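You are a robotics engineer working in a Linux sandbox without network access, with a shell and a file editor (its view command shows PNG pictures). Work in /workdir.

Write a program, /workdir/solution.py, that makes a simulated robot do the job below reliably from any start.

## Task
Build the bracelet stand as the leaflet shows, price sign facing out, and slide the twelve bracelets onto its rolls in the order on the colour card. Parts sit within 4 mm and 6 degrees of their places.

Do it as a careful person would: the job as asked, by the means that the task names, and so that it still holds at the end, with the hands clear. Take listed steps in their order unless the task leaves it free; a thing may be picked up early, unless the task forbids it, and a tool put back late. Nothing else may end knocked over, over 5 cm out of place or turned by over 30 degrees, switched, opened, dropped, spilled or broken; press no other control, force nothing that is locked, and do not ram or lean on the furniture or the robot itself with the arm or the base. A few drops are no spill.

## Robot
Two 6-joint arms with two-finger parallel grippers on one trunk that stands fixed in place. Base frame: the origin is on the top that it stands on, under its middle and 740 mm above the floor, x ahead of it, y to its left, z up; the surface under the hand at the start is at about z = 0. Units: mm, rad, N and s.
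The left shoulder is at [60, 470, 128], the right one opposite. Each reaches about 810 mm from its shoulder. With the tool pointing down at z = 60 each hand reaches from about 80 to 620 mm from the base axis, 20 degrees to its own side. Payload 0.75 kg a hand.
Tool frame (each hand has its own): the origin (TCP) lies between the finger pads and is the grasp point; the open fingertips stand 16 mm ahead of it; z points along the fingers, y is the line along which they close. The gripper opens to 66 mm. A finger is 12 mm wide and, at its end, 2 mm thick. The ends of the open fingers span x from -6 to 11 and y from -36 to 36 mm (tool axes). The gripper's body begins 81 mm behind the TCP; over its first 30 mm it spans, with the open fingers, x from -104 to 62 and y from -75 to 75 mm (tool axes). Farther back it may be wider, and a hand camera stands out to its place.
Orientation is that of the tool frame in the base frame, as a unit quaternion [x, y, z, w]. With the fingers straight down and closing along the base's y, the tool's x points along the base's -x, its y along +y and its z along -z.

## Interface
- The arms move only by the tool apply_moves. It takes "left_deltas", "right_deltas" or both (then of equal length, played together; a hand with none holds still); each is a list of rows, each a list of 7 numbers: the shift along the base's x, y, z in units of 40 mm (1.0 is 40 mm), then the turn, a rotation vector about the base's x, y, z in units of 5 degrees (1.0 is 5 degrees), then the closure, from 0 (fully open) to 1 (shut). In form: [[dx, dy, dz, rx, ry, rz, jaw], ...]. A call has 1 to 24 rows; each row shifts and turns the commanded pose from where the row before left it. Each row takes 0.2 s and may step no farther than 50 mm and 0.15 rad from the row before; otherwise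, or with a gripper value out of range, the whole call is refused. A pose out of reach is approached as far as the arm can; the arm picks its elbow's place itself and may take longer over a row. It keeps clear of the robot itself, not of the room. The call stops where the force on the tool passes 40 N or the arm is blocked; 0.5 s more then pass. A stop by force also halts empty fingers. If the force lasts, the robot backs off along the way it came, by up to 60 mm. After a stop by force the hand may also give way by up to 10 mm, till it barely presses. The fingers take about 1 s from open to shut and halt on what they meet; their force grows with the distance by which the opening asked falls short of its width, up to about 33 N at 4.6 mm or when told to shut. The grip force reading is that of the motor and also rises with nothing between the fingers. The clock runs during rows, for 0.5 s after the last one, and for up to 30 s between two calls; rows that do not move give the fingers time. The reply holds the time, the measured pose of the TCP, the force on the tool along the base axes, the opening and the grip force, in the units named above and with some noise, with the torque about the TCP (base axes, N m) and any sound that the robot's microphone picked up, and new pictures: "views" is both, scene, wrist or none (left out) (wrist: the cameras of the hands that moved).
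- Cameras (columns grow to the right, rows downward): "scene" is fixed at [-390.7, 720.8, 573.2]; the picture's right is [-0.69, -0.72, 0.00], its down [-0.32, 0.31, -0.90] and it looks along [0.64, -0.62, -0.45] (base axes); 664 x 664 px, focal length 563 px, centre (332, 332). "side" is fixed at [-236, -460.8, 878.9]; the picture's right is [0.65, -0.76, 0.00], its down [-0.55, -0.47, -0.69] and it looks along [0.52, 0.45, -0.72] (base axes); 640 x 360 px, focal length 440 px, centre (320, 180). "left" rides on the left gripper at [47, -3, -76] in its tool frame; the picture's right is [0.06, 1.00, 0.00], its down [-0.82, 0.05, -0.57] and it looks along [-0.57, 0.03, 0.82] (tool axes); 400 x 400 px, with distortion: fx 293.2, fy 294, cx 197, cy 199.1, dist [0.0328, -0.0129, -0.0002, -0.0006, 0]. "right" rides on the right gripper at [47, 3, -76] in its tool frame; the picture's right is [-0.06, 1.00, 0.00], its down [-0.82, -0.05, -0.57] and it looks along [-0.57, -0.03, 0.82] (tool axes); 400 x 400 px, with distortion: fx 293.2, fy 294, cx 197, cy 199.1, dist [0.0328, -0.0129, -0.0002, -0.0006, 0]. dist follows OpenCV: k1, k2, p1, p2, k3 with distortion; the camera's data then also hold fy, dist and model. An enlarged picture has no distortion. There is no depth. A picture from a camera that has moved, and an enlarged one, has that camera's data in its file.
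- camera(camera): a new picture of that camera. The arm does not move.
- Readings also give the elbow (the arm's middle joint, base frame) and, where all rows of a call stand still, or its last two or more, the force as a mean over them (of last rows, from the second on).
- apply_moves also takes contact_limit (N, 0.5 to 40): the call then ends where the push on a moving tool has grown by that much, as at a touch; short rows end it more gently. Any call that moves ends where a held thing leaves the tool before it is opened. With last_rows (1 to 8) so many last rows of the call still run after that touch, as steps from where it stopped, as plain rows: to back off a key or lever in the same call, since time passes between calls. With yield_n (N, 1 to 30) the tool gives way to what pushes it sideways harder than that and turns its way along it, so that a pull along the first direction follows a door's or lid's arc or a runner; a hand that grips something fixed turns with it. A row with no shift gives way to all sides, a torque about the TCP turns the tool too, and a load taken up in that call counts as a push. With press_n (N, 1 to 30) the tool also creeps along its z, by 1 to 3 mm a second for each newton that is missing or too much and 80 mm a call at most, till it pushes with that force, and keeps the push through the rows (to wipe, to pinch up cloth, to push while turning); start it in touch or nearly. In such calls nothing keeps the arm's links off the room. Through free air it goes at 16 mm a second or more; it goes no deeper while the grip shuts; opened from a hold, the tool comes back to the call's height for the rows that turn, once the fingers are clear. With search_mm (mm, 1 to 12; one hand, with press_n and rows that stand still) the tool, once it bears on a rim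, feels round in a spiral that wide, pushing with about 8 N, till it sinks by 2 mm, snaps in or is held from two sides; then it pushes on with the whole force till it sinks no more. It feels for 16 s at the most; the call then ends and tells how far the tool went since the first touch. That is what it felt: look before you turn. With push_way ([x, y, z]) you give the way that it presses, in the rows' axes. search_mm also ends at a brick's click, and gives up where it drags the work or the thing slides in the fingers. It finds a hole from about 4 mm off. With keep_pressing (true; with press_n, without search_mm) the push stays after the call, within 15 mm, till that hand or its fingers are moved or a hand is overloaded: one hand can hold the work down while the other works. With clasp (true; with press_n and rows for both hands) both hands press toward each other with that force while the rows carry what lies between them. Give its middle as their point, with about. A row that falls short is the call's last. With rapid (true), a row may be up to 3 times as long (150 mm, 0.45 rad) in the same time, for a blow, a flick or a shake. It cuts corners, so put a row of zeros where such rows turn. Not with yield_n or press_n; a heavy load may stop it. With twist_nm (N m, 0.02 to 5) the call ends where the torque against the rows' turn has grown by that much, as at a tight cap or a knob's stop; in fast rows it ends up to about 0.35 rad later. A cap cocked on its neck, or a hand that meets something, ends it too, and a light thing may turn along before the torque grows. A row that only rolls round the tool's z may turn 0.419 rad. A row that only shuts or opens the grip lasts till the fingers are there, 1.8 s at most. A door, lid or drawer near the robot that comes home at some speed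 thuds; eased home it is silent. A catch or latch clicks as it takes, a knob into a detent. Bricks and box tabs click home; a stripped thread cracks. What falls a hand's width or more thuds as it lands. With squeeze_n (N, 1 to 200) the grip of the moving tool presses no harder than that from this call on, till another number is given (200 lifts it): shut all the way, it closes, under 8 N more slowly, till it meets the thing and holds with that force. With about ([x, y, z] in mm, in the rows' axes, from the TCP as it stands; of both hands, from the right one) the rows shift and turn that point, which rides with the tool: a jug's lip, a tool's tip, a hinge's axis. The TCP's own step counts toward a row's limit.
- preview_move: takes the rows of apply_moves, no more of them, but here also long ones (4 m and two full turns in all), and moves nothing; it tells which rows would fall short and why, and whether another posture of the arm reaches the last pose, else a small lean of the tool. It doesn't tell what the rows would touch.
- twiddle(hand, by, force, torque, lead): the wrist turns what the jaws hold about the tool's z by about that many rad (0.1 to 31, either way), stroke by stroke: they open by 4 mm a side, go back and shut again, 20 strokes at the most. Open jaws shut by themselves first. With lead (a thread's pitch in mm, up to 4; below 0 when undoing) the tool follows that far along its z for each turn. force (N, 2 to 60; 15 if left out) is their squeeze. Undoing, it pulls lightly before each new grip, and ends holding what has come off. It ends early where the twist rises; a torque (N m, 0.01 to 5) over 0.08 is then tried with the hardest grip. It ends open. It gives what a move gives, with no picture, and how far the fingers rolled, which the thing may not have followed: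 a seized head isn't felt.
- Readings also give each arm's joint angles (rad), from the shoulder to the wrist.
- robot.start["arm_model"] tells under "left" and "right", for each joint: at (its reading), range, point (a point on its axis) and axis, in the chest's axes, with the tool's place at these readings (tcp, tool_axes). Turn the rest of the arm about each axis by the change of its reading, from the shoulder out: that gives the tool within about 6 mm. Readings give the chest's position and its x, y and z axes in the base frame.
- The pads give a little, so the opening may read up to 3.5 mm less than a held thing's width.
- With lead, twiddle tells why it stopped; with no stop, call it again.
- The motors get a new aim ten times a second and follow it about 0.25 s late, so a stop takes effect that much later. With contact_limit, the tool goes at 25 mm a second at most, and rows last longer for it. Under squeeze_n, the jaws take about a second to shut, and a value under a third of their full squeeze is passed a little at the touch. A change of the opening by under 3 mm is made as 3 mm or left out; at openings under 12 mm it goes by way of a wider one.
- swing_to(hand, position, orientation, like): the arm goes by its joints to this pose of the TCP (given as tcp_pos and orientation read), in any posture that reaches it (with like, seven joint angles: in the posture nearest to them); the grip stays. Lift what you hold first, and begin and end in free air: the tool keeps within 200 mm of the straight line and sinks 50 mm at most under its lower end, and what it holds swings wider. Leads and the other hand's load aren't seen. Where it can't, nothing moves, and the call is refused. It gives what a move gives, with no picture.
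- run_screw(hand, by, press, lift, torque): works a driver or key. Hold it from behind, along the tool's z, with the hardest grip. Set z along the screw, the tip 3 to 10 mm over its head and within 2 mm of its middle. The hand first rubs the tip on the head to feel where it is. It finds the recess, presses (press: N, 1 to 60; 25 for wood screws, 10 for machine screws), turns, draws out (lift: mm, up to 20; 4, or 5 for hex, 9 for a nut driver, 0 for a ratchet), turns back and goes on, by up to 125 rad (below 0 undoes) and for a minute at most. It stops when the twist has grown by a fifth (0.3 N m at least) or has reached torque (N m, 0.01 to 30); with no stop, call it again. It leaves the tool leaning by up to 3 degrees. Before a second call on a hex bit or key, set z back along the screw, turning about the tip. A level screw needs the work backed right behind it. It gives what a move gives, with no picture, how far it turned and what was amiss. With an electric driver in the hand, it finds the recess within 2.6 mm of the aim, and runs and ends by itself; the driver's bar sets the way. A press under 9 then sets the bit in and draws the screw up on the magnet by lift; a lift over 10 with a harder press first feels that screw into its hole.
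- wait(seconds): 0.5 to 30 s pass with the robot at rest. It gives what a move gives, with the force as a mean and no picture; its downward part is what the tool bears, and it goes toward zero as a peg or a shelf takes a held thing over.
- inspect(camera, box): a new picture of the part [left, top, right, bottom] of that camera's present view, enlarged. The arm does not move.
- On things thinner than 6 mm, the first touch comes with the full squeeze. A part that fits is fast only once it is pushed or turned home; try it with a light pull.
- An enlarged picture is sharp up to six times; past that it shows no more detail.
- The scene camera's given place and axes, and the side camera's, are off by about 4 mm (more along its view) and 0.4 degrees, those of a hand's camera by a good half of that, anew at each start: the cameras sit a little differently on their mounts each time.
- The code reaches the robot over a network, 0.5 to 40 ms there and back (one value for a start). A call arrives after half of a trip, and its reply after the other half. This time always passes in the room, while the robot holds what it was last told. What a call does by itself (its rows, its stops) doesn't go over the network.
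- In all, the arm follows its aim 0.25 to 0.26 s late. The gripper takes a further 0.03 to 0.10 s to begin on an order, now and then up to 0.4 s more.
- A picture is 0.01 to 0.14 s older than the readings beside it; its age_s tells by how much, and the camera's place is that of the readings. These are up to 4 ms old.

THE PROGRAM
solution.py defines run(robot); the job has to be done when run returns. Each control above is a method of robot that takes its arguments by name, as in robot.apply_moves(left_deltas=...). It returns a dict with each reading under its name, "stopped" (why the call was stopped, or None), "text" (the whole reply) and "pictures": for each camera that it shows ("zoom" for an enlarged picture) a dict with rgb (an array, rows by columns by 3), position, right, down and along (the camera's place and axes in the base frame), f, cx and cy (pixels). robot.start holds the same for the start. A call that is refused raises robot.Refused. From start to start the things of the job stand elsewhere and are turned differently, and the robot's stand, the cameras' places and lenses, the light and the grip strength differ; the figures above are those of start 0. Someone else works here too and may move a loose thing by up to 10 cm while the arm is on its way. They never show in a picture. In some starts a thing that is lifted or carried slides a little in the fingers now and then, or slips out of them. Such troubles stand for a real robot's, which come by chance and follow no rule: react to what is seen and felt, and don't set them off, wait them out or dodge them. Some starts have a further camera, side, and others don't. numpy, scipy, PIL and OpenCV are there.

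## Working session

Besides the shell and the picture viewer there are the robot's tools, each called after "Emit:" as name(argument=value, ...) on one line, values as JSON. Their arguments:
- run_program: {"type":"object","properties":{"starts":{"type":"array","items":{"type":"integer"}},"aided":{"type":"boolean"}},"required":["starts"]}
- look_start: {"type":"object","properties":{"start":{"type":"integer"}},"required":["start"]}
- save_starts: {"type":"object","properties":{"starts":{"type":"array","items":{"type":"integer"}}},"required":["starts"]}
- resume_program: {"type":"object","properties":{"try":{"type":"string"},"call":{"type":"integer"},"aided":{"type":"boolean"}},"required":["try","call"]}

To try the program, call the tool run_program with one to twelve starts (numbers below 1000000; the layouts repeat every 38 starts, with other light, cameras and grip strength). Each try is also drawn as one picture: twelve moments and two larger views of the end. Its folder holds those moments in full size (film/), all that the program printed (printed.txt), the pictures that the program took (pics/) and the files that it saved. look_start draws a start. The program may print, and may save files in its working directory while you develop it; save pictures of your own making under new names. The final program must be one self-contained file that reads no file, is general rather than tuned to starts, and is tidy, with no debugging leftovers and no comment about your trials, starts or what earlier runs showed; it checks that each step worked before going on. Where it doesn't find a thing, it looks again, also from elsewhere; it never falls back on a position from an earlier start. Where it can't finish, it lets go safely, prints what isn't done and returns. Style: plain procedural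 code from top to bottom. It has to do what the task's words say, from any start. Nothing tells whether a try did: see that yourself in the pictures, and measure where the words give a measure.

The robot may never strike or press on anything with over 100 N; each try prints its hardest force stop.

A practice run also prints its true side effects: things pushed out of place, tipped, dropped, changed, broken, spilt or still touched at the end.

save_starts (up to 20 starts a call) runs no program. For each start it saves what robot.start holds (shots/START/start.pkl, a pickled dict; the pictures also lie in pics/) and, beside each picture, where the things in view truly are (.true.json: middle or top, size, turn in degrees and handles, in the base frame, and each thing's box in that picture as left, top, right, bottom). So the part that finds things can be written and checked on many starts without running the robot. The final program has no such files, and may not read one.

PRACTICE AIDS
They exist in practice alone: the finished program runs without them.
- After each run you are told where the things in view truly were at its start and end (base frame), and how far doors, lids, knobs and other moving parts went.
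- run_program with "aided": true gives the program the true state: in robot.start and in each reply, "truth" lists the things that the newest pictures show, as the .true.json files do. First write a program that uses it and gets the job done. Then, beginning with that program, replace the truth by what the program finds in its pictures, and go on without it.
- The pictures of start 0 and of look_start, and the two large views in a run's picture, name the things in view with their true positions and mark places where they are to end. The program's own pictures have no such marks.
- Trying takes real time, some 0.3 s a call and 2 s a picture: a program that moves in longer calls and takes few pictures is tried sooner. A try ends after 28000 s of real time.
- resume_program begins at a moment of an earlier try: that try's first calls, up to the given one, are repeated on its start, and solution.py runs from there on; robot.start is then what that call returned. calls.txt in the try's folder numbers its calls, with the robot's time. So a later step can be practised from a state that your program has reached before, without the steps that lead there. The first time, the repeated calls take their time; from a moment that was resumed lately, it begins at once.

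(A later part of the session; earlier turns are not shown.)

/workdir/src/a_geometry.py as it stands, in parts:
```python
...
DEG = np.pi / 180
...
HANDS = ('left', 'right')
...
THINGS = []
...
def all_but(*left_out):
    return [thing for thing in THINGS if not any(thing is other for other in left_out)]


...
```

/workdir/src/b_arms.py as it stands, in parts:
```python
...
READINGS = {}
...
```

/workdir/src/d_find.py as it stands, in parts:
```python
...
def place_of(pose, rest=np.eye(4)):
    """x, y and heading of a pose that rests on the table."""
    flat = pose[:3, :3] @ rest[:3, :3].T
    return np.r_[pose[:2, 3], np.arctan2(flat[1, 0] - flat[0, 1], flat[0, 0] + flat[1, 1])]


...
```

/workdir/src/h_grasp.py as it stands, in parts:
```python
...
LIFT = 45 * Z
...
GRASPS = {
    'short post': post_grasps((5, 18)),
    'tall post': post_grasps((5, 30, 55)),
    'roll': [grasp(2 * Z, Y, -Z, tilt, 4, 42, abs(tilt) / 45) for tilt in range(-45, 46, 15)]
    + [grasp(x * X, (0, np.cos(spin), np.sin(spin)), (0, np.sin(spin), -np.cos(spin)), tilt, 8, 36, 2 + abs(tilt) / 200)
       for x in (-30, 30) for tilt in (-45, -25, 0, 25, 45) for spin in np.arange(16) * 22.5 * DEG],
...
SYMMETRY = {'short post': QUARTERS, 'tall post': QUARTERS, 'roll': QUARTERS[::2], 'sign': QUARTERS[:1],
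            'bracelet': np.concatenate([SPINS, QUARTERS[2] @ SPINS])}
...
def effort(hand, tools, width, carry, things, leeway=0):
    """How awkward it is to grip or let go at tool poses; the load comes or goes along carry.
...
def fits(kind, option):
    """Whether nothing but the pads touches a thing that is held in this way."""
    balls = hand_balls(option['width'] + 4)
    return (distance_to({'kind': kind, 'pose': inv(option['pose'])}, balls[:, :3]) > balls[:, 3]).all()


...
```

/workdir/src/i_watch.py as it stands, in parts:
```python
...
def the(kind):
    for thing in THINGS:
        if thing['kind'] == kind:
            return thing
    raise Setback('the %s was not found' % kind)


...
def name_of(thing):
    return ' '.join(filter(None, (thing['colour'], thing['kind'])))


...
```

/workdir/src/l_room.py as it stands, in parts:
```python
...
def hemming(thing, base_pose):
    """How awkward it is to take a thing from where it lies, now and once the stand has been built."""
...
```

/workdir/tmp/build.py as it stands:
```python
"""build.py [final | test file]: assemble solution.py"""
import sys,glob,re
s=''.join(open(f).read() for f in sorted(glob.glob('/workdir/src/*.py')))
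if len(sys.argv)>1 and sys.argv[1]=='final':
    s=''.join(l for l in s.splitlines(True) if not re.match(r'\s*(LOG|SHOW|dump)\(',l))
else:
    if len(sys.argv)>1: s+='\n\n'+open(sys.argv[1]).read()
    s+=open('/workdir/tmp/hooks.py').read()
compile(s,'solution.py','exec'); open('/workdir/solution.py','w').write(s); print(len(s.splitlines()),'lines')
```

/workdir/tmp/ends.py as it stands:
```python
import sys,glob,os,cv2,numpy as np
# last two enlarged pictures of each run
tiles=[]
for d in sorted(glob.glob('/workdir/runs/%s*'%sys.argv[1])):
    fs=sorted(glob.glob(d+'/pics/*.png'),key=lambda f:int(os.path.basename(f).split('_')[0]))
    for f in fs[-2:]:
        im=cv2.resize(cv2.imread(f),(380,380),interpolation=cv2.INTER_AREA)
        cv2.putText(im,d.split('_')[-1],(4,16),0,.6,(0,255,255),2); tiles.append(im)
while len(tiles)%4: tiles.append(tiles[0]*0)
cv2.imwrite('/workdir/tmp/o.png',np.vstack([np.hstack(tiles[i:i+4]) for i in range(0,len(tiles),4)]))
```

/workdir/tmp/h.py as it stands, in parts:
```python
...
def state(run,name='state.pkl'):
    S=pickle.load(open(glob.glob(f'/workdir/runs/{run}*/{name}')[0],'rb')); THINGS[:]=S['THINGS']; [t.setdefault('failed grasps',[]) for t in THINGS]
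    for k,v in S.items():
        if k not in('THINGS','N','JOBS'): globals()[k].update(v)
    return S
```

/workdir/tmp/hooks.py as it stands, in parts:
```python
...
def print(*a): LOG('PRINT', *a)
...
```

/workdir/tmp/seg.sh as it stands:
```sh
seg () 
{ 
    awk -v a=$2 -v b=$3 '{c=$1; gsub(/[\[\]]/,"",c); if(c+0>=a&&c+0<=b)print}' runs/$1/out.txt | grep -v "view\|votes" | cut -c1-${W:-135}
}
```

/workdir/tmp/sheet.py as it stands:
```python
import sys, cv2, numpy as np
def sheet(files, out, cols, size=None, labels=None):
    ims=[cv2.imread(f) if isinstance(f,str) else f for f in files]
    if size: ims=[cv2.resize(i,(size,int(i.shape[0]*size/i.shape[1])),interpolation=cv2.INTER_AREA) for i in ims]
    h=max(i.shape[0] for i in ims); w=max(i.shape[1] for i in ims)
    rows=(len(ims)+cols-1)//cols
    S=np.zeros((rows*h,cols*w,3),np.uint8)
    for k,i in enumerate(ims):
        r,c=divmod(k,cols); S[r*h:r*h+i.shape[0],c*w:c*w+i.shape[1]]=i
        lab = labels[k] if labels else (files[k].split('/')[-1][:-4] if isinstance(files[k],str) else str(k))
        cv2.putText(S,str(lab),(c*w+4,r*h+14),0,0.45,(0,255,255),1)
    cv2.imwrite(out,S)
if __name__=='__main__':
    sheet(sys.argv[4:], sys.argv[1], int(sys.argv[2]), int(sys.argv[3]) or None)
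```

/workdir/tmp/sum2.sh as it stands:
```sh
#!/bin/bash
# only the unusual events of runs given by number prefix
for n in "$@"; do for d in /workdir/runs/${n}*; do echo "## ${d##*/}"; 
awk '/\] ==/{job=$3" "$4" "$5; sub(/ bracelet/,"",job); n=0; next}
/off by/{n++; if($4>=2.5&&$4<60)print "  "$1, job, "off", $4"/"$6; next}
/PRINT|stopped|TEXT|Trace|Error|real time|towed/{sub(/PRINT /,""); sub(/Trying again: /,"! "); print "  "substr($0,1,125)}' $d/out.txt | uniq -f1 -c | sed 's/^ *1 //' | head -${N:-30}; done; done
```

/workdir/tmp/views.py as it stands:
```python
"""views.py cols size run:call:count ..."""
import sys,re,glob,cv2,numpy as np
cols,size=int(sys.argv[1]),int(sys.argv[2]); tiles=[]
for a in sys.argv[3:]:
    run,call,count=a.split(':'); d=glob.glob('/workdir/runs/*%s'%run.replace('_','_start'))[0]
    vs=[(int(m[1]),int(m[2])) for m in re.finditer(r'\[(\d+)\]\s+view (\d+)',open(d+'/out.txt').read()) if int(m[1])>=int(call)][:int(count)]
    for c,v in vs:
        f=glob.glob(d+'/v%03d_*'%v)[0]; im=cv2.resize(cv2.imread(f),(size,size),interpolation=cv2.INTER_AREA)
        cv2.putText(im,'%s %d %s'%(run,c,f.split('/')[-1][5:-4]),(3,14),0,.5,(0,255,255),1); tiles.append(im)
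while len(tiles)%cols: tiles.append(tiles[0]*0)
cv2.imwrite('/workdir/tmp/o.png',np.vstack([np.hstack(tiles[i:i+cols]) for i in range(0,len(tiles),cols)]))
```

```bash
cd /workdir; cp solution.py tmp/final_042.py; python3 tmp/ends.py 042; python3 -c "
import cv2
im=cv2.imread('tmp/o.png'); cv2.imwrite('tmp/o.png',cv2.resize(im,None,fx=.75,fy=.75,interpolation=cv2.INTER_AREA))"; ls runs/042_start248; head -5 runs/042_start248/calls.txt | cut -c1-250
```

```text
calls.txt
film
film.png
pics
printed.txt
solution.py
1 1.6 s apply_moves
2 5.3 s apply_moves
3 5.3 s camera
4 5.3 s camera
5 7.1 s apply_moves
```

View /workdir/tmp/o.png

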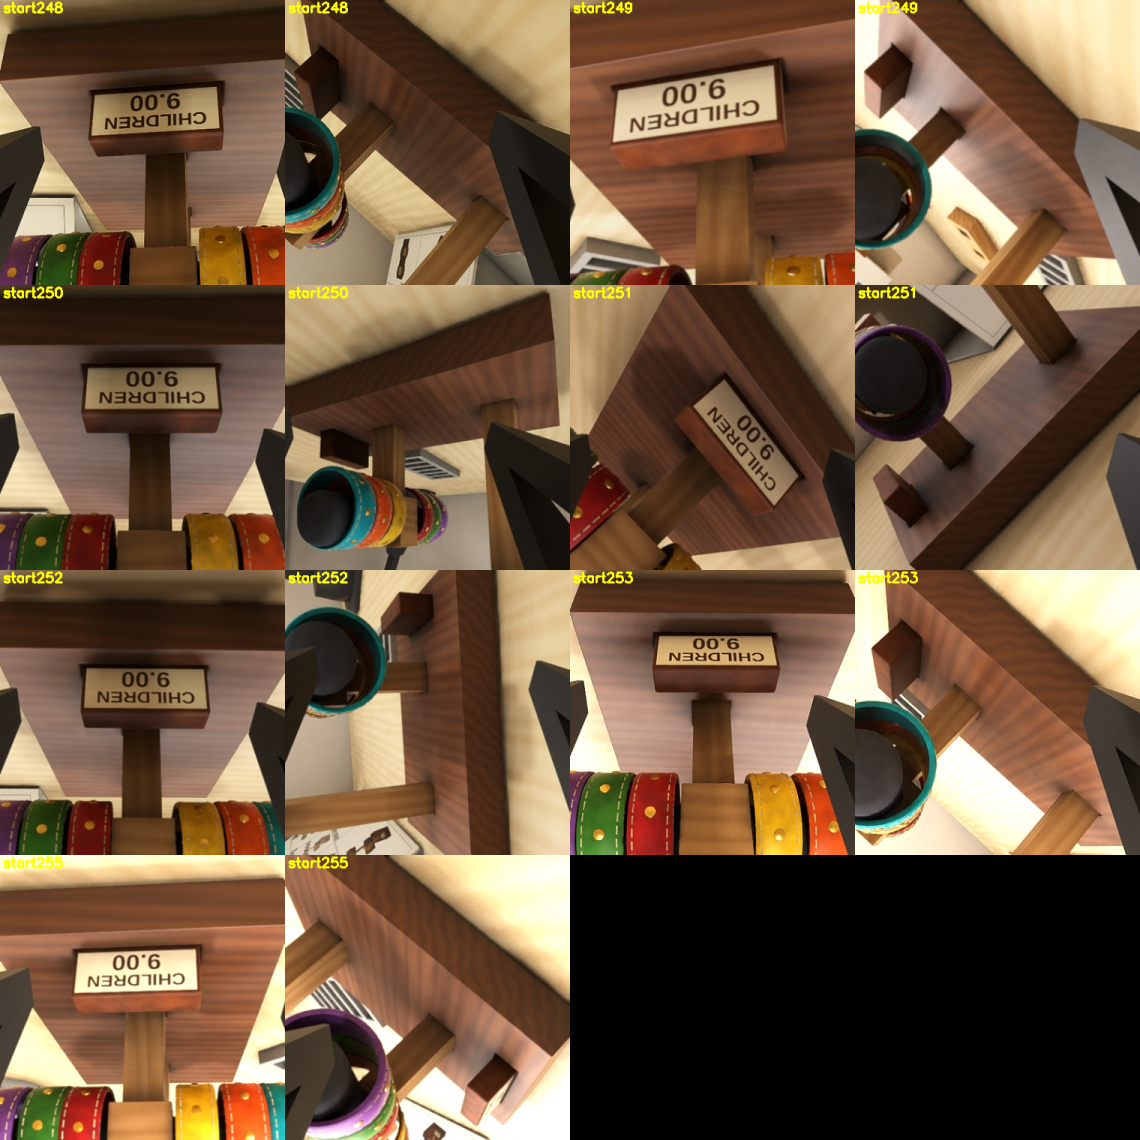

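View /workdir/runs/042_start248/film.png

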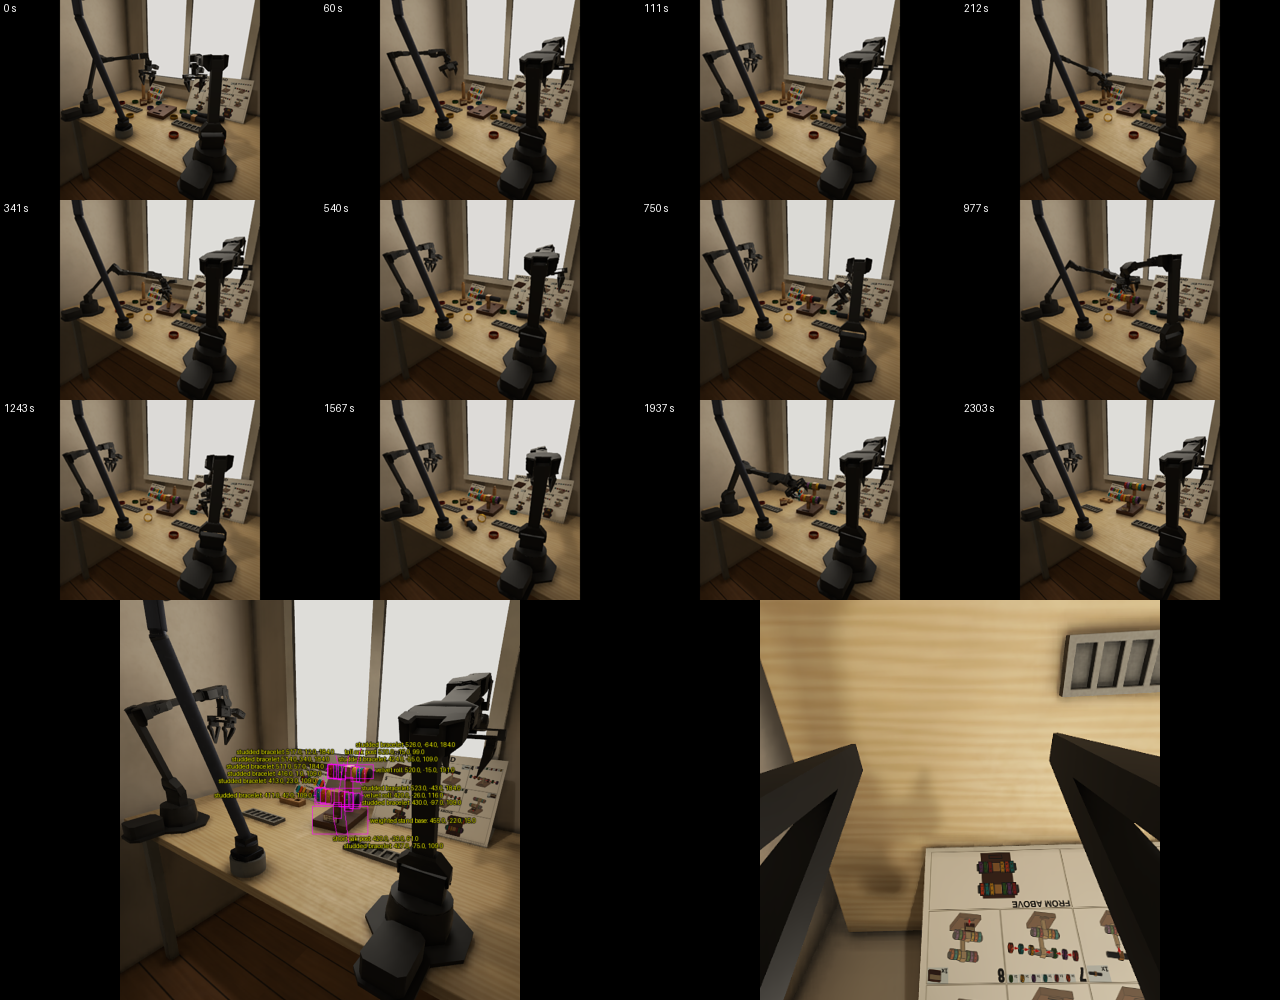

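```bash
cd /workdir; python3 tmp/build.py; cat tmp/hooks.py | head -90; grep -n "LOG(\|SHOW(\|dump(" src/*.py | cut -c1-170
```

```text
2137 lines


import sys, builtins, pickle, time, traceback, os
np.set_printoptions(precision=2, suppress=True, linewidth=170)
_OUT = open('out.txt', 'w'); _N = [0, 0]; _T0 = time.time(); TRUTH = {}; _KEEP = []
def LOG(*a): builtins.print('[%d]' % _N[0], *a, file=_OUT, flush=True)
def SHOW(pic, tag, things=None):
    im = pic['rgb'][..., ::-1].clip(0, 255).astype(np.uint8).copy(); eye = pic['pose'][:3, 3]
    for t in (THINGS if things is None else things):
        if t['kind'] in ('trunk', 'foot'): continue
        P, W = edge_points(t, eye, max(.5, 5 * norm(t['pose'][:3, 3] - eye) / pic['f'])); s = in_sight(pic, P, THINGS)
        for u in project(pic, P[s])[0]: cv2.circle(im, tuple(np.int32(u * 16)), 8, (0, 255, 0), -1, cv2.LINE_AA, 4)
    _N[1] += 1; cv2.imwrite('v%03d_%s.jpg' % (_N[1], tag.replace(' ', '_')), im, [cv2.IMWRITE_JPEG_QUALITY, 88]); LOG('   view', _N[1], tag)
def print(*a): LOG('PRINT', *a)
_call = call
def call(control, **a):
    r = _call(control, **a); _N[0] += 1
    if r.get('truth'): TRUTH['now'] = r['truth']
    if 'out of reach' in r['text'] or 'heard' in r['text'] or 'sound' in r['text']:
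        LOG('TEXT', [l for l in r['text'].split('\n') if 'out of reach' in l or 'heard' in l or 'sound' in l])
    return r
def truth(name, near=None):
    c = [t for t in TRUTH.get('now', []) if name in t['name']]
    if near is not None: c = sorted(c, key=lambda t: norm(np.array(t['centre']) - near))[:1]
    return [(t['centre'], t['yaw'], t.get('tilt')) for t in c]
def dump(name='state.pkl', jobs=None):
    pickle.dump(dict(JOBS=jobs, THINGS=THINGS, JOINT_ERROR=JOINT_ERROR, CAMERA_MOUNT=CAMERA_MOUNT, TABLE_TINT=TABLE_TINT, JAW=JAW, AIM=AIM, READINGS=READINGS, N=_N[0]), open(name, 'wb'))
_run = run
def run(robot):
    try: _run(robot)
    except Exception: LOG(traceback.format_exc()); builtins.print(traceback.format_exc()[-600:])
    dump(); LOG('real time', round(time.time() - _T0), 'cpu', round(time.process_time()))
def restore(path):
    S = pickle.load(open(path, 'rb'))
    THINGS[:] = S['THINGS']; _N[0] = S['N']
    for t in THINGS: t.setdefault('lost', False); t.setdefault('failed grasps', [])
    for k, v in S.items():
        if k not in ('THINGS', 'N', 'READINGS', 'JOBS'): globals()[k].update(v)
    return S.get('JOBS')
def begin(robot, path=None):
    global ROBOT
    ROBOT = robot; READINGS.update({k: v for k, v in robot.start.items() if k.startswith(HANDS)})
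    if path: return restore(path)
def kind_of(kind): return [t for t in THINGS if t['kind'] == kind]
_align = align; _REC = []; _PIC = {}
def align(things, pictures, spread, others=None):
    res = _align(things, pictures, spread, others)
    if sys._getframe(1).f_code.co_name in ('refit', 'steady'):
        for p in pictures:
            key = p['rgb'][::40, ::40].tobytes()
            if key not in _PIC: _PIC[key] = p['rgb'].clip(0, 255).round().astype(np.uint8)
        _REC.append(dict(N=_N[0], things=[dict(t) for t in things], others=[dict(t) for t in others], spread=spread, res=res, tint=dict(TABLE_TINT),
                         pictures=[dict(p, rgb=_PIC[p['rgb'][::40, ::40].tobytes()], paints={}) for p in pictures]))
    return res
_run2 = run
def run(robot):
    _run2(robot); pickle.dump(_REC, open('aligns.pkl', 'wb'))
_call3 = call; _MOT = []
def call(control, **a):
    before = {h: read_joints(h) for h in HANDS}
    r = _call3(control, **a)
    _MOT.append(dict(N=_N[0], control=control, args=a, before=before, after={h: read_joints(h) for h in HANDS}, clock=r.get('clock'), stopped=r.get('stopped'), short='out of reach' in r['text'],
                     held={h: held_by(h) and held_by(h)['kind'] for h in HANDS}, force={h: READINGS[h + '_ft_force'] for h in HANDS}, who=[f.name for f in traceback.extract_stack()[-5:-1]]))
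    return r
_run3 = run
def run(robot):
    _run3(robot); pickle.dump(_MOT, open('motion.pkl', 'wb'))
src/d_find.py:107:            LOG('  find', kind, colour, pose[:3, 3].round(), round(place_of(pose, rest)[2] / DEG), 'sum %.2f max %.2f share %.2f' % (scores.sum(), score
src/d_find.py:125:        LOG('holder', np.round(votes))
src/d_find.py:144:    LOG('leaflet', best[0])
src/e_calib.py:60:    LOG('calibrated', [sum(p['hand'] == h for p in sightings) for h in HANDS], values.round(1), np.median(abs(misfit(values))).round(2))
src/f_motion.py:115:            LOG('stopped:', reply['stopped'])
src/f_motion.py:166:        LOG('   settle', miss[:3].round(1), (miss[3:] / DEG).round(1))
src/g_survey.py:77:            LOG('found', kind, colour, None if pose is None else pose[:3, 3].round())
src/i_watch.py:75:        LOG('   refit', name_of(thing), difference(thing['pose'], motion @ guess) / np.repeat([1, DEG], 3), 'share %.2f paint %.2f doubt %.2f' % (share,
src/i_watch.py:77:        LOG('   off the pads') if share > 0.6 and thing['hand'] and not between_pads(thing, motion @ guess) else 0
src/i_watch.py:105:    LOG('   camera', difference(things[0]['pose'], motion @ things[0]['pose']) / np.repeat([1, DEG], 3), 'share %.2f doubt %.2f' % (share, doubt), len(
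src/i_watch.py:107:        SHOW(picture, 'unsteady')
src/i_watch.py:122:    SHOW(picture, 'held' if shown else 'not held')
src/i_watch.py:138:    LOG('   votes', votes)
src/i_watch.py:186:    SHOW(pictures[0], 'examine')
src/i_watch.py:187:    SHOW(pictures[1], 'examine')
src/i_watch.py:201:        SHOW(pictures[-1], 'search')
src/i_watch.py:233:            SHOW(picture, 'missed')
src/i_watch.py:236:        SHOW(picture, 'locate')
src/i_watch.py:262:    SHOW(pictures[0], 'measure')
src/i_watch.py:263:    SHOW(pictures[-1], 'measure')
src/j_handle.py:25:    SHOW(picture, 'take')
src/j_handle.py:36:        LOG('   nearing', difference(tool_pose(hand), stage)[:3])
src/j_handle.py:39:    LOG('   at grasp', difference(tool_pose(hand), goal)[:3], 'dislike', option['dislike'])
src/j_handle.py:41:    LOG('   gripped', gap(hand), READINGS[hand + '_gripper_force'])
src/k_build.py:56:        LOG('   slid in hand', difference(before, thing['pose']) / np.repeat([1, DEG], 3), cost)
src/k_build.py:63:    LOG('   lower', difference(goal, thing['pose']) / np.repeat([1, DEG], 3), READINGS[thing['hand'] + '_ft_force'])
src/k_build.py:99:    LOG('   dip', difference(place, thing['pose']) / np.repeat([1, DEG], 3), READINGS[hand + '_ft_force'])
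src/k_build.py:107:    LOG('   before release', misplacement(thing, job))
src/k_build.py:152:            LOG('   slid', along, difference(on_roll(along), ring['pose'])[:3])
src/k_build.py:163:        LOG('   skew', skew(roll) / DEG)
src/k_build.py:193:        LOG('   hung', difference(on_roll(station), ring['pose'])[:3])
src/k_build.py:243:            LOG('   off by %.1f mm %.1f deg' % (off, turned))
src/l_room.py:78:    LOG('awkward', awkward)
src/l_room.py:97:                LOG('  tow', wall[0], place_of(poses[-1]) * (1, 1, 1 / DEG), hand, trouble, 'cost', cost)
src/l_room.py:110:            LOG('   towing', difference(tool_pose(hand), tool)[:3], lead, READINGS[hand + '_ft_force'])
src/l_room.py:113:        LOG('   towed', place_of(base['pose']) * (1, 1, 1 / DEG), place_of(poses[-1]) * (1, 1, 1 / DEG), READINGS[hand + '_ft_force'], gap(hand))
src/l_room.py:171:        LOG('hemmed in', name_of(thing), thing['pose'][:2, 3], now, later)
src/m_main.py:18:        SHOW(pictures[-1], 'card')
src/m_main.py:23:        LOG('card', colours, ranked[:, -1], ranked[:, -2])
src/m_main.py:56:        dump('s%d.pkl' % _N[0], jobs)
src/m_main.py:62:        dump('s%d.pkl' % _N[0], jobs)
src/m_main.py:64:            LOG('==', name_of(job), job.get('station', ''))
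src/m_main.py:67:            dump('s%d.pkl' % _N[0], jobs)
```

Emit:
run_program(starts=[248,249])

```text
start 248: the program ran to its end; ended at 1603 s after 707 calls; force stops 0; side effects: none; picture: runs/043_start248/film.png
truly, at the start (base frame, mm): weighted stand base middle [378.0, 1.0, 15.0], turned -86.0 degrees; short oak post middle [499.0, 241.0, 57.0], turned -89.0 degrees; velvet roll middle [395.0, -250.0, 21.0], turned -90.0 degrees; studded bracelet middle [515.0, 139.0, 10.0], turned -7.0 degrees; studded bracelet middle [193.0, 291.0, 10.0], turned 175.0 degrees; studded bracelet middle [178.0, 146.0, 10.0], turned -165.0 degrees; studded bracelet middle [251.0, -460.0, 10.0], turned -176.0 degrees; studded bracelet middle [473.0, -127.0, 10.0], turned 53.0 degrees; studded bracelet middle [365.0, -394.0, 10.0], turned -173.0 degrees; tall oak post middle [498.0, 305.0, 95.0], turned -89.0 degrees; velvet roll middle [482.0, -331.0, 21.0], turned -75.0 degrees; studded bracelet middle [324.0, 411.0, 10.0], turned -62.0 degrees; studded bracelet middle [383.0, 126.0, 10.0], turned 1.0 degrees; studded bracelet middle [415.0, 335.0, 10.0], turned -173.0 degrees; studded bracelet middle [348.0, -120.0, 10.0], turned 76.0 degrees; studded bracelet middle [509.0, -195.0, 10.0], turned -52.0 degrees
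truly, at the end (base frame, mm): weighted stand base middle [379.0, 1.0, 15.0], turned -86.0 degrees; short oak post middle [344.0, -1.0, 61.0], turned -86.0 degrees; velvet roll middle [343.0, -1.0, 116.0], turned -86.0 degrees; studded bracelet middle [338.0, 69.0, 109.0], turned 94.0 degrees; studded bracelet middle [340.0, 49.0, 109.0], turned 95.0 degrees; studded bracelet middle [341.0, 25.0, 109.0], turned 94.0 degrees; studded bracelet middle [345.0, -30.0, 109.0], turned -86.0 degrees; studded bracelet middle [347.0, -51.0, 109.0], turned -84.0 degrees; studded bracelet middle [349.0, -74.0, 109.0], turned -85.0 degrees; tall oak post middle [443.0, 5.0, 99.0], turned -86.0 degrees; velvet roll middle [443.0, 5.0, 191.0], turned 94.0 degrees; studded bracelet middle [439.0, 77.0, 184.0], turned 94.0 degrees; studded bracelet middle [440.0, 55.0, 184.0], turned 94.0 degrees; studded bracelet middle [442.0, 32.0, 184.0], turned 93.0 degrees; studded bracelet middle [445.0, -21.0, 184.0], turned -87.0 degrees; studded bracelet middle [446.0, -44.0, 184.0], turned -87.0 degrees

start 249: the program ran to its end; ended at 1619 s after 704 calls; force stops 0; side effects: none; picture: runs/043_start249/film.png
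truly, at the start (base frame, mm): weighted stand base middle [281.0, -6.0, 15.0], turned 42.0 degrees; short oak post middle [462.0, 263.0, 57.0], turned -89.0 degrees; velvet roll middle [369.0, -247.0, 21.0], turned -92.0 degrees; studded bracelet middle [542.0, 295.0, 10.0], turned 58.0 degrees; studded bracelet middle [495.0, 182.0, 10.0], turned -177.0 degrees; studded bracelet middle [210.0, 408.0, 10.0], turned 73.0 degrees; studded bracelet middle [364.0, -444.0, 10.0], turned -168.0 degrees; studded bracelet middle [73.0, -173.0, 10.0], turned -2.0 degrees; studded bracelet middle [495.0, -126.0, 10.0], turned 118.0 degrees; tall oak post middle [461.0, 327.0, 95.0], turned -89.0 degrees; velvet roll middle [472.0, -301.0, 21.0], turned -108.0 degrees; studded bracelet middle [382.0, 383.0, 10.0], turned 149.0 degrees; studded bracelet middle [94.0, 286.0, 10.0], turned -64.0 degrees; studded bracelet middle [191.0, 189.0, 10.0], turned -170.0 degrees; studded bracelet middle [105.0, -265.0, 10.0], turned -149.0 degrees; studded bracelet middle [559.0, -40.0, 10.0], turned -5.0 degrees
truly, at the end (base frame, mm): weighted stand base middle [281.0, -6.0, 15.0], turned 42.0 degrees; short oak post middle [305.0, -32.0, 61.0], turned 132.0 degrees; velvet roll middle [305.0, -32.0, 116.0], turned -138.0 degrees; studded bracelet middle [274.0, 76.0, 184.0], turned 44.0 degrees; studded bracelet middle [290.0, 91.0, 184.0], turned 43.0 degrees; studded bracelet middle [257.0, 60.0, 184.0], turned 43.0 degrees; studded bracelet middle [184.0, -7.0, 184.0], turned -137.0 degrees; studded bracelet middle [216.0, 22.0, 184.0], turned -137.0 degrees; studded bracelet middle [201.0, 9.0, 184.0], turned -137.0 degrees; tall oak post middle [237.0, 42.0, 99.0],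 turned -138.0 degrees; velvet roll middle [237.0, 42.0, 191.0], turned -137.0 degrees; studded bracelet middle [325.0, -14.0, 109.0], turned 42.0 degrees; studded bracelet middle [357.0, 15.0, 109.0], turned 43.0 degrees; studded bracelet middle [342.0, 1.0, 109.0], turned 42.0 degrees; studded bracelet middle [284.0, -51.0, 109.0], turned -139.0 degrees; studded bracelet middle [252.0, -80.0, 109.0], turned -138.0 degrees
```

```bash
cd /workdir; for d in runs/03[0-9]* runs/04[0-9]*; do f=$d/out.txt; [ -f $f ] || f=$d/printed.txt; n=$(grep -c "base is not where" $f); [ $n -gt 0 ] && echo "$d: $(grep -n 'base is not where\|\] ==' $f | grep -B1 'base is not' | cut -d: -f2- | cut -c1-60 | tr '\n' '|')"; done; ls -d runs/03[0-9]* runs/04* | wc -l; N=40 tmp/sum2.sh 043
```

```text
runs/033_start2: [178] == roll |[209] PRINT Trying again: the base is not where it was|
runs/037_start27: [90] PRINT Trying again: the base is not where it was|
runs/042_start248: Trying again: the base is not where it was|
80
## 043_start248
  [64] Moving the yellow bracelet to a handier spot.
      2   [663] ! the sign does not show in its socket
  [705] The stand is built.
  [707] real time 713 cpu 135
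## 043_start249
  [604] Moving the sign to a handier spot.
  [604] ! the sign is out of reach
  [608] Moving the sign to a handier spot.
  [617] ! the right arm cannot reach
  [619] Moving the sign to a handier spot.
      2   [657] ! the sign does not show in its socket
  [702] The stand is built.
  [704] real time 799 cpu 199
```

```bash
cd /workdir; . tmp/seg.sh; seg 043_start248 628 705 | cut -c1-170; echo; seg 043_start249 596 702 | cut -c1-170; grep -c "does not show in its socket" runs/04*/out.txt | grep -v ":0"; grep -c "before release" runs/04*/out.txt
```

```text
[630]    camera [-1.15  0.63  2.58  0.32 -0.06 -0.29] share 0.93 doubt 0.19 1
[633]    camera [ 0.2  -0.35  0.05  0.13 -0.09 -0.06] share 0.96 doubt 0.26 1
[633]    refit orange bracelet [ 0.01  1.54 -0.79  0.14  0.01  1.8 ] share 0.89 paint 0.59 doubt 0.24
[634]    off by 1.7 mm 1.7 deg
[634] == sign 
[636]    refit holder [ 0.14 -0.22  0.29 -0.13 -0.32  0.2 ] share 0.98 paint 0.76 doubt 0.95
[636]    refit sign [ 0.37  0.34 -0.68  0.16 -0.03 -0.28] share 1.00 paint 0.98 doubt 0.83
[639]    refit sign [-5.96  4.92 -0.01  0.16 -0.07  0.77] share 1.00 paint 0.81 doubt 0.95
[643]    refit sign [ 7.84  2.18  0.46  0.52 -0.15  0.57] share 0.95 paint 0.21 doubt 0.90
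[647]    refit sign [-3.3  -1.33  1.13  0.09 -0.66 -0.49] share 1.00 paint 0.29 doubt 0.35
[649]    settle [ 0.7 -0.4  0. ] [-0.2 -0.1  0. ]
[650]    nearing [-0.3  -0.21 -0.39]
[651]    nearing [0.48 0.96 0.36]
[651]    at grasp [0.48 0.96 0.36] dislike 0.2222222222222222
[652]    gripped 58.8 28.5
[656]    camera [ 0.95  0.89  0.94 -0.09 -0.37 -0.03] share 0.78 doubt 0.21 5
[656]    refit sign [ 0.4   0.22  0.87 -0.07  3.5   0.  ] share 0.87 paint 0.22 doubt 0.25
[658]    settle [-0.1 -1.   1. ] [ 0.  -0.   0.1]
[660]    dip [ 0.98  0.41  6.23 -0.22 -0.18  0.35] [-0.9, 0.4, 0.3]
[661]    lower [1.35 0.67 0.92 0.   0.11 0.15] [1.0, -1.0, -0.7]
[662]    lower [ 1.46 -0.11  0.33  0.06 -0.1   0.11] [1.9, -3.9, 0.6]
[663]    camera [ 0.72  1.45  0.84 -0.03 -0.19  0.21] share 0.93 doubt 0.14 1
[663]    refit sign [-1.62 -0.02  0.69  0.02 -4.31 -0.31] share 0.97 paint 0.08 doubt 0.27
[663] PRINT Trying again: the sign does not show in its socket
[668]    camera [ 0.7   1.26  0.77 -0.05 -0.35  0.12] share 0.90 doubt 0.19 1
[668]    refit sign [-2.06  0.16  1.53 -0.67 -3.94 -0.9 ] share 0.97 paint 0.18 doubt 0.23
[670]    settle [-0.3  0.  -0.1] [ 0.1  0.1 -0.4]
[672]    dip [ 0.63 -0.81  6.34 -0.    0.27 -0.01] [2.6, -6.6, -0.2]
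[673]    lower [ 0.58  0.03 -0.4   0.01 -0.33  0.08] [1.1, -4.3, -2.5]
[674]    lower [ 0.6  -0.    2.53 -0.28 -0.08  0.1 ] [1.5, -0.2, -1.3]
[675]    camera [ 0.86  1.05  0.51 -0.15 -0.21  0.35] share 0.94 doubt 0.13 1
[675]    refit sign [ 0.05  0.1   0.11  0.73 -0.84  0.66] share 0.94 paint 0.07 doubt 0.24
[675] PRINT Trying again: the sign does not show in its socket
[681]    camera [-2.03  0.53  2.37  0.44  0.01  0.04] share 0.97 doubt 0.39 1
[685]    camera [ 0.94 -0.63  1.46  0.42 -0.17 -0.01] share 0.92 doubt 0.36 1
[685]    refit sign [-0.41 -0.02  0.46  0.01 -1.92  0.08] share 0.80 paint 0.33 doubt 0.15
[685]    refit sign [-3.18 -2.4   2.6  -1.06 22.92  8.31] share 0.62 paint 0.39 doubt 0.22
[690]    settle [-0.3 -1.5  0.1] [-0.1 -0.1 -0.1]
[691]    settle [-1.1  0.8 -1.8] [ 0.3  0.1 -0.1]
[692]    settle [-0.4  0.4  1. ] [-0.1  0.  -0.1]
[694]    dip [ 0.03  0.46  7.64  0.17 -0.22 -0.38] [1.0, 1.1, -2.0]
[695]    lower [ 0.18  0.09  1.46  0.03 -0.09 -0.3 ] [-1.0, 3.4, -1.1]
[696]    lower [ 0.16  0.13  1.07  0.19  0.01 -0.6 ] [0.2, -0.9, 2.6]
[696]    before release (np.float64(2.0807986515288253), np.float64(0.632865721909164))
[700]    camera [ 0.8   1.65  0.99 -0.02 -0.22  0.33] share 0.96 doubt 0.23 1
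[703]    camera [ 0.33 -0.62  2.12 -0.05 -0.18  0.01] share 0.99 doubt 0.45 1
[703]    refit sign [ 0.4  -0.51  0.33  1.15 -3.06  1.1 ] share 0.91 paint 0.50 doubt 0.16
[705]    off by 0.7 mm 3.5 deg
[705] PRINT The stand is built.

[598]    camera [-1.85 -0.19 -0.37  0.21 -0.18 -0.21] share 0.95 doubt 0.15 1
[601]    camera [ 0.03 -0.68 -0.07 -0.23  0.2   0.01] share 0.95 doubt 0.20 1
[601]    refit orange bracelet [ 0.58  0.43  0.11 -0.37  0.4   0.4 ] share 0.94 paint 0.67 doubt 0.13
[602]    off by 1.2 mm 1.1 deg
[602] == sign 
[604]    refit sign [-1.01  2.2   0.57 -0.39 -0.47 -2.03] share 0.98 paint 0.21 doubt 0.79
[604] PRINT Moving the sign to a handier spot.
[604] PRINT Trying again: the sign is out of reach
[606]    off by 280.3 mm 149.0 deg
[608]    refit sign [-0.68  0.16  0.21 -0.18 -0.28  0.24] share 0.99 paint 0.28 doubt 0.75
[608] PRINT Moving the sign to a handier spot.
[613]    refit sign [-0.25  3.52  4.95  0.72  0.24 -0.16] share 0.74 paint 0.47 doubt 1.18
[615]    nearing [-0.37  0.03  0.74]
[616]    nearing [-1.62  0.34 -3.33]
[616]    at grasp [-1.62  0.34 -3.33] dislike 1.3
[617]    gripped 15.0 27.8
[617] PRINT Trying again: the right arm cannot reach
[619] PRINT Moving the sign to a handier spot.
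[628]    off by 150.1 mm 138.6 deg
[630]    refit sign [ 0.86  2.99 -0.61  0.11  0.18 -0.15] share 0.96 paint 0.77 doubt 1.02
[633]    refit sign [ 3.11 -7.42  0.39 -0.49  0.12 -0.88] share 0.91 paint 0.36 doubt 0.78
[636]    refit sign [ 1.22  0.88  0.87  0.36 -1.    0.42] share 0.94 paint 0.13 doubt 0.36
[638]    settle [-1.6  1.5  1. ] [ 0.3 -0.  -0.1]
[639]    settle [ 1.1 -0.2  0.7] [0.2 0.1 0. ]
[640]    settle [-0.6  1.  -1.9] [-0.1 -0.3  0.2]
[641]    settle [ 1.2 -0.7  1.8] [ 0.2  0.2 -0.4]
[642]    settle [-1.6  0.7 -1.4] [-0.   0.2  0.3]
[643]    nearing [ 0.67 -1.43 -0.16]
[644]    nearing [-1.29  0.18  0.21]
[644]    at grasp [-1.29  0.18  0.21] dislike 0.3333333333333333
[645]    gripped 59.0 27.9
[650]    camera [-1.09  0.86  1.65  0.21 -0.4  -0.31] share 0.90 doubt 0.21 1
[650]    refit sign [ 1.03 -1.46  2.72  2.89  2.57  1.23] share 0.84 paint 0.15 doubt 0.23
[652]    settle [ 0.  -1.1  0.7] [ 0.   0.  -0.1]
[654]    dip [-1.31  0.9   8.04  0.29 -0.24  0.85] [0.0, -0.1, -0.9]
[655]    lower [-0.98  1.    1.44  0.29 -0.3   0.76] [-1.3, -1.5, -0.7]
[656]    lower [-0.4   1.27  2.85  0.42 -0.19  0.72] [-3.7, -4.5, 0.9]
[657]    camera [-1.16  1.02  1.61  0.26 -0.23 -0.2 ] share 0.96 doubt 0.16 1
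[657]    refit sign [ 0.11 -0.2  -0.21 -0.51 -0.42 -0.6 ] share 0.96 paint 0.10 doubt 0.21
[657] PRINT Trying again: the sign does not show in its socket
[662]    camera [-1.3  -0.02  1.81  0.25 -0.18  0.01] share 0.89 doubt 0.25 2
[662]    refit sign [ 0.16 -0.28 -0.61 -2.09 -2.03 -0.63] share 0.92 paint 0.21 doubt 0.21
[664]    settle [ 1.3 -0.6 -0.3] [-0.1  0.1 -0.1]
[665]    settle [ 1.   0.2 -0.4] [ 0.1 -0.2  0.1]
[667]    dip [-1.3   0.84 10.5   0.11 -0.21  0.06] [-5.2, -4.2, -0.8]
[668]    lower [-1.02  0.9  -2.16  0.1   0.22  0.16] [-0.3, 0.3, -1.7]
[669]    lower [-1.23  0.6  -0.17 -0.17  0.03  0.21] [1.3, 2.9, -0.2]
[670]    camera [-1.12  0.57  1.99  0.2  -0.32 -0.31] share 0.94 doubt 0.14 1
[670]    refit sign [ 0.17 -0.12  0.46  0.75  1.04  0.1 ] share 0.98 paint 0.07 doubt 0.24
[670] PRINT Trying again: the sign does not show in its socket
[677]    camera [-1.7  -1.53  0.5   0.17 -0.29  0.07] share 0.95 doubt 0.26 1
[680]    camera [ 0.56 -0.38  1.32 -0.2   0.29 -0.14] share 0.93 doubt 0.78 1
[680]    refit sign [ 1.08 -1.29  0.59 -1.97 -1.18 -0.22] share 0.95 paint 0.61 doubt 0.96
[680]    refit sign [ 1.61 -0.68  0.76 -1.87 -1.45 -0.2 ] share 0.95 paint 0.57 doubt 0.61
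[683]    camera [-1.39 -1.22  0.17  0.25 -0.05 -0.18] share 0.98 doubt 0.32 1
[683]    refit sign [ 0.    0.24 -0.38  1.19  0.2  -0.17] share 0.82 paint 0.59 doubt 0.35
[683]    refit sign [  0.38  -2.95   6.28  -7.88 -25.21   6.84] share 0.58 paint 0.62 doubt 0.38
[687]    settle [-1.6 -0.8  1.5] [-0.  -0.   0.1]
[688]    settle [0.3 1.3 2.9] [ 0.2 -0.1  0.1]
[689]    settle [-0.6 -0.  -3. ] [-0.2  0.  -0. ]
[691]    dip [ 0.28  0.   10.65  0.28  0.23 -0.02] [4.0, 2.6, -0.1]
[692]    lower [ 0.52 -0.1   0.04 -0.02 -0.31  0.05] [-0.6, 0.1, -0.7]
[693]    lower [-0.08 -0.45  0.16  0.19  0.03  0.11] [0.1, -0.5, 0.0]
[693]    before release (np.float64(1.244533392163667), np.float64(0.22873461024293465))
[697]    camera [-1.92  1.25  1.4   0.41 -0.4  -0.36] share 0.93 doubt 0.25 1
[700]    camera [ 0.73  1.21  2.36  0.17 -0.3  -0.59] share 0.83 doubt 0.44 5
[700]    refit sign [-0.45  0.53  0.67  1.58  1.27 -0.22] share 0.92 paint 0.47 doubt 0.13
[702]    off by 1.0 mm 2.0 deg
[702] PRINT The stand is built.
runs/040_start193/out.txt:1
runs/043_start248/out.txt:2
runs/043_start249/out.txt:2
runs/040_start190/out.txt:3
runs/040_start191/out.txt:3
runs/040_start192/out.txt:3
runs/040_start193/out.txt:3
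runs/040_start196/out.txt:3
runs/040_start198/out.txt:3
runs/040_start199/out.txt:3
runs/040_start200/out.txt:3
runs/041_start201/out.txt:3
runs/041_start202/out.txt:3
runs/041_start203/out.txt:3
runs/041_start204/out.txt:3
runs/041_start205/out.txt:3
runs/041_start206/out.txt:3
runs/041_start209/out.txt:3
runs/041_start210/out.txt:3
runs/043_start248/out.txt:3
runs/043_start249/out.txt:3
```

```bash
cd /workdir; grep "hemmed in sign\|awkward" runs/043_start249/out.txt; cat tmp/h.py; cat tmp/t41.py | head -30; python3 tmp/views.py 3 420 043_249:604:1 043_249:608:1 043_249:613:1; ls runs/043_start249/*.pkl | tr '\n' ' '
```

```text
[58] awkward 1.0786145527528417
import sys,pickle,glob,time,json
sys.path.insert(0,'/workdir/tmp')
from sheet import sheet
LOG=SHOW=lambda *a,**k:None
for _f in sorted(glob.glob('/workdir/src/*.py')): exec(compile(open(_f).read(),_f,'exec'))
np.set_printoptions(precision=2,suppress=True,linewidth=170)
def overlay(pic,things=None,scale=1,col=(0,255,0),crop=None):
    im=cv2.resize(pic['rgb'][...,::-1].clip(0,255).astype(np.uint8),None,fx=scale,fy=scale,interpolation=cv2.INTER_CUBIC)
    eye=pic['pose'][:3,3]
    for t in (THINGS if things is None else things):
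        P,W=edge_points(t,eye,max(.5,3*norm(t['pose'][:3,3]-eye)/pic['f'])); s=in_sight(pic,P,THINGS+[t])
        for u in project(pic,P[s])[0]: cv2.circle(im,tuple(np.int32(((u+.5)*scale-.5)*16)),6,col,-1,cv2.LINE_AA,4)
    return im
def truth_things(T):
    out=[]
    for t in T:
        n=t['name']; c=np.array(t['centre'],float); M=frame(c)@turn(Z,t['yaw']*DEG)
        k='base' if 'base' in n else 'short post' if 'short' in n else 'tall post' if 'tall' in n else 'roll' if 'roll' in n else 'bracelet' if 'bracelet' in n else None
        if k=='bracelet' and c[2]<15: M=M@turn(Y,np.pi/2)
        if k: out.append((k,M))
    return out
RUNS=['007_start13']+['008_start%d'%n for n in (0,2,43,9,49,12,17,56)]
def load(run):
    L=pickle.load(open(f'/workdir/runs/{run}/log.pkl','rb')); return L
def pics_of(L,tags=('survey','calib')):
    out=[]
    for e in L:
        if e['tag'] in tags and e.get('pictures'):
            READINGS.update(e)
            for h in HANDS:
                if h in e['pictures']: out.append(dict(develop(h,e['pictures'][h]),tag=e['tag']))
    return out
PC={'red':(0,0,255),'orange':(0,128,255),'yellow':(0,255,255),'green':(0,200,0),'teal':(255,255,0),'purple':(255,0,200),'walnut':(60,40,150),'oak':(60,140,190),'velvet':(150,0,0),'pale':(255,255,255)}
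def paintview(p):
    im=sum(paint(p,k)[...,None]*np.array(c) for k,c in PC.items())
    return (im*p['free'][...,None]+40*~p['free'][...,None]).clip(0,255).astype(np.uint8)
def recs(run):
    R=pickle.load(open(glob.glob(f'/workdir/runs/{run}*/aligns.pkl')[0],'rb'))
    for r in R:
        r['pictures']=[dict(p,rgb=p['rgb'].astype(np.float32),paints={}) for p in r['pictures']]
    return R
def replay(r,jitter=0,spread=None):
    TABLE_TINT.update(r['tint']); THINGS[:]=r['others']+r['things']
    return align(r['things'],r['pictures'],r['spread'] if spread is None else spread,r['others'])
def dif(r,motion):
    P=r['things'][0]['pose']; return difference(P,motion@P)/np.repeat([1,DEG],3)
def view_rec(r,motion,scale=1):
    THINGS[:]=r['others']+[dict(t,pose=motion@t['pose']) for t in r['things']]
    return [overlay(p,THINGS[len(r['others']):],scale) for p in r['pictures']]
def state(run,name='state.pkl'):
    S=pickle.load(open(glob.glob(f'/workdir/runs/{run}*/{name}')[0],'rb')); THINGS[:]=S['THINGS']; [t.setdefault('failed grasps',[]) for t in THINGS]
    for k,v in S.items():
        if k not in('THINGS','N','JOBS'): globals()[k].update(v)
    return S
from h import *
import os,re
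def nth_state(run,n):
    f=sorted(glob.glob(f'/workdir/runs/{run}/s[0-9]*.pkl'),key=lambda f:int(re.findall(r's(\d+).pkl',f)[0]))[n]
    S=state(run,os.path.basename(f)); READINGS.update(S['READINGS'])
    for t in THINGS:
        if t['kind']=='foot': t['pose'][2,3]=55
    return S
PARTS['stand']=[('box',(0,-35,60),(102,40,75),None),('box',(0,65,100),(102,40,110),None)]
def taking(thing,others):
    best=np.inf
    for hand in HANDS:
        for option in sorted(GRASPS[thing['kind']], key=lambda option: option['dislike']):
            if option['dislike']<best and fits(thing['kind'],option):
                best=min(best,option['dislike']+effort(hand,thing['pose']@SYMMETRY[thing['kind']]@option['pose'],option['width'],LIFT,others).min())
    return best
LAY='022_start0 026_start1 033_start2 026_start3 026_start4 026_start5 026_start6 026_start7 024_start9 033_start10 022_start11 033_start12 022_start13 033_start14 033_start15 033_start16 026_start17 024_start18 033_start19'.split()
if __name__=='__main__':
  for run in LAY:
    nth_state(run,1); g={'kind':'stand','pose':the('base')['pose']}; out=[]
    for t in THINGS:
        if t['kind'] in ('roll','bracelet','sign'):
            a,b=taking(t,all_but(t)),taking(t,all_but(t)+[g])
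            if b>3 or b>a+.7: out.append('%s(%d,%d) %.1f/%.1f'%(name_of(t).replace(' bracelet',''),*t['pose'][:2,3],a,b))
    print(run[4:],(place_of(the('base')['pose'])*(1,1,1/DEG)).round(),'; '.join(out))
runs/043_start249/aligns.pkl runs/043_start249/motion.pkl runs/043_start249/s139.pkl runs/043_start249/s173.pkl runs/043_start249/s207.pkl runs/043_start249/s240.pkl runs/043_start249/s272.pkl runs/043_start249/s300.pkl runs/043_start249/s335.pkl runs/043_start249/s369.pkl runs/043_start249/s413.pkl runs/043_start249/s446.pkl runs/043_start249/s479.pkl runs/043_start249/s511.pkl runs/043_start249/s540.pkl runs/043_start249/s569.pkl runs/043_start249/s58.pkl runs/043_start249/s602.pkl runs/043_start249/s702.pkl runs/043_start249/s93.pkl runs/043_start249/state.pkl 
```

View /workdir/tmp/o.png

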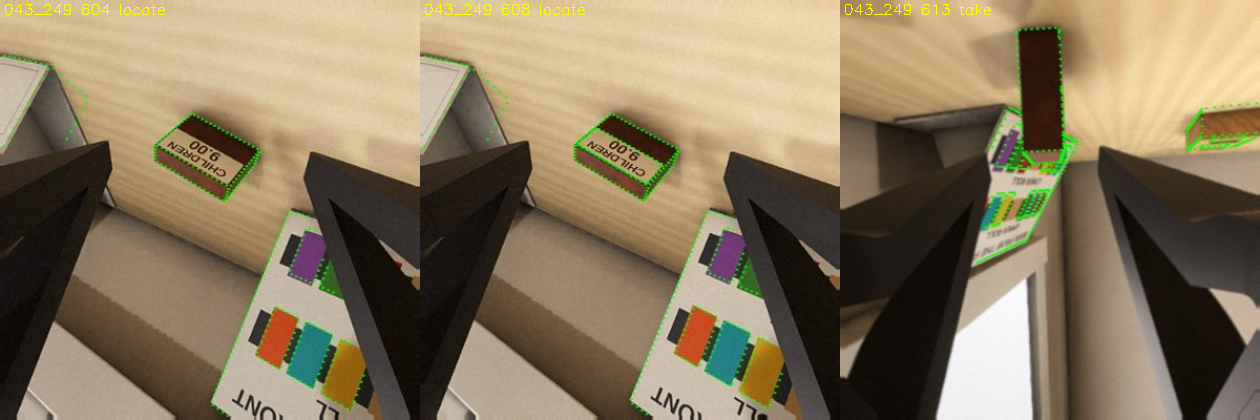

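```bash
cd /workdir/tmp; cat > t50.py <<'E'
from h import *
S=state('043_start249','s602.pkl'); READINGS.update(S['READINGS'])
for t in THINGS: print(name_of(t), t['pose'][:3,3].round(), (place_of(t['pose'])[2]/DEG).round()) if not t['fitted'] else 0
sg=the('sign')
for name in ('s58.pkl','s602.pkl'):
    S=state('043_start249',name); READINGS.update(S['READINGS']); sg=the('sign')
    print(name,'hemming',hemming(sg,the('base')['pose']))
    for hand in HANDS:
        for lee in (0,.8,1.6):
            out=[]
            for o in GRASPS['sign']:
                if fits('sign',o):
                    c=effort(hand,sg['pose']@SYMMETRY['sign']@o['pose'],o['width'],LIFT,all_but(sg),lee).min()
                    if c<np.inf: out.append((o['width'],round(np.degrees(np.arccos(-o['pose'][2,2]))),round(c,1)))
            print(hand,lee,out)
E
python3 t50.py
```

```text
trunk [0. 0. 0.] 0.0
foot [ 60. 470.  55.] 0.0
foot [  60. -470.   55.] 0.0
base [281.  -6.  15.] 42.0
card [658. 234.  74.] -88.0
leaflet [ 618. -322.  135.] -90.0
holder [460. 294.  13.] -89.0
rack [290. 250.   7.] 90.0
rack [ 287. -250.    7.] -90.0
sign [582.  69.  22.] 76.0
s58.pkl hemming [np.float64(2.591936537410626), np.float64(2.591936537410626)]
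left 0 [(60, 30, np.float64(2.1)), (60, 40, np.float64(1.2)), (60, 50, np.float64(2.0)), (60, 60, np.float64(2.1)), (60, 50, np.float64(1.7)), (60, 40, np.float64(0.8)), (60, 30, np.float64(1.2))]
left 0.8 [(60, 30, np.float64(2.1)), (60, 40, np.float64(1.2)), (60, 50, np.float64(2.0)), (60, 60, np.float64(2.1)), (60, 50, np.float64(1.7)), (60, 40, np.float64(0.8)), (60, 30, np.float64(1.2))]
left 1.6 [(60, 30, np.float64(2.1)), (60, 40, np.float64(1.2)), (60, 50, np.float64(2.0)), (60, 60, np.float64(2.1)), (60, 50, np.float64(1.7)), (60, 40, np.float64(0.8)), (60, 30, np.float64(1.2))]
right 0 []
right 0.8 []
right 1.6 []
s602.pkl hemming [np.float64(2.585313813467595), np.float64(2.585313813467595)]
left 0 [(60, 30, np.float64(1.5)), (60, 40, np.float64(1.1)), (60, 50, np.float64(1.6)), (60, 60, np.float64(2.5)), (60, 50, np.float64(1.4)), (60, 40, np.float64(1.0)), (60, 30, np.float64(1.5))]
left 0.8 [(60, 30, np.float64(1.5)), (60, 40, np.float64(1.1)), (60, 50, np.float64(1.6)), (60, 60, np.float64(2.5)), (60, 50, np.float64(1.4)), (60, 40, np.float64(1.0)), (60, 30, np.float64(1.5))]
left 1.6 [(60, 30, np.float64(1.5)), (60, 40, np.float64(1.1)), (60, 50, np.float64(1.6)), (60, 60, np.float64(2.5)), (60, 50, np.float64(1.4)), (60, 40, np.float64(1.0)), (60, 30, np.float64(1.5))]
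right 0 []
right 0.8 []
right 1.6 []
```

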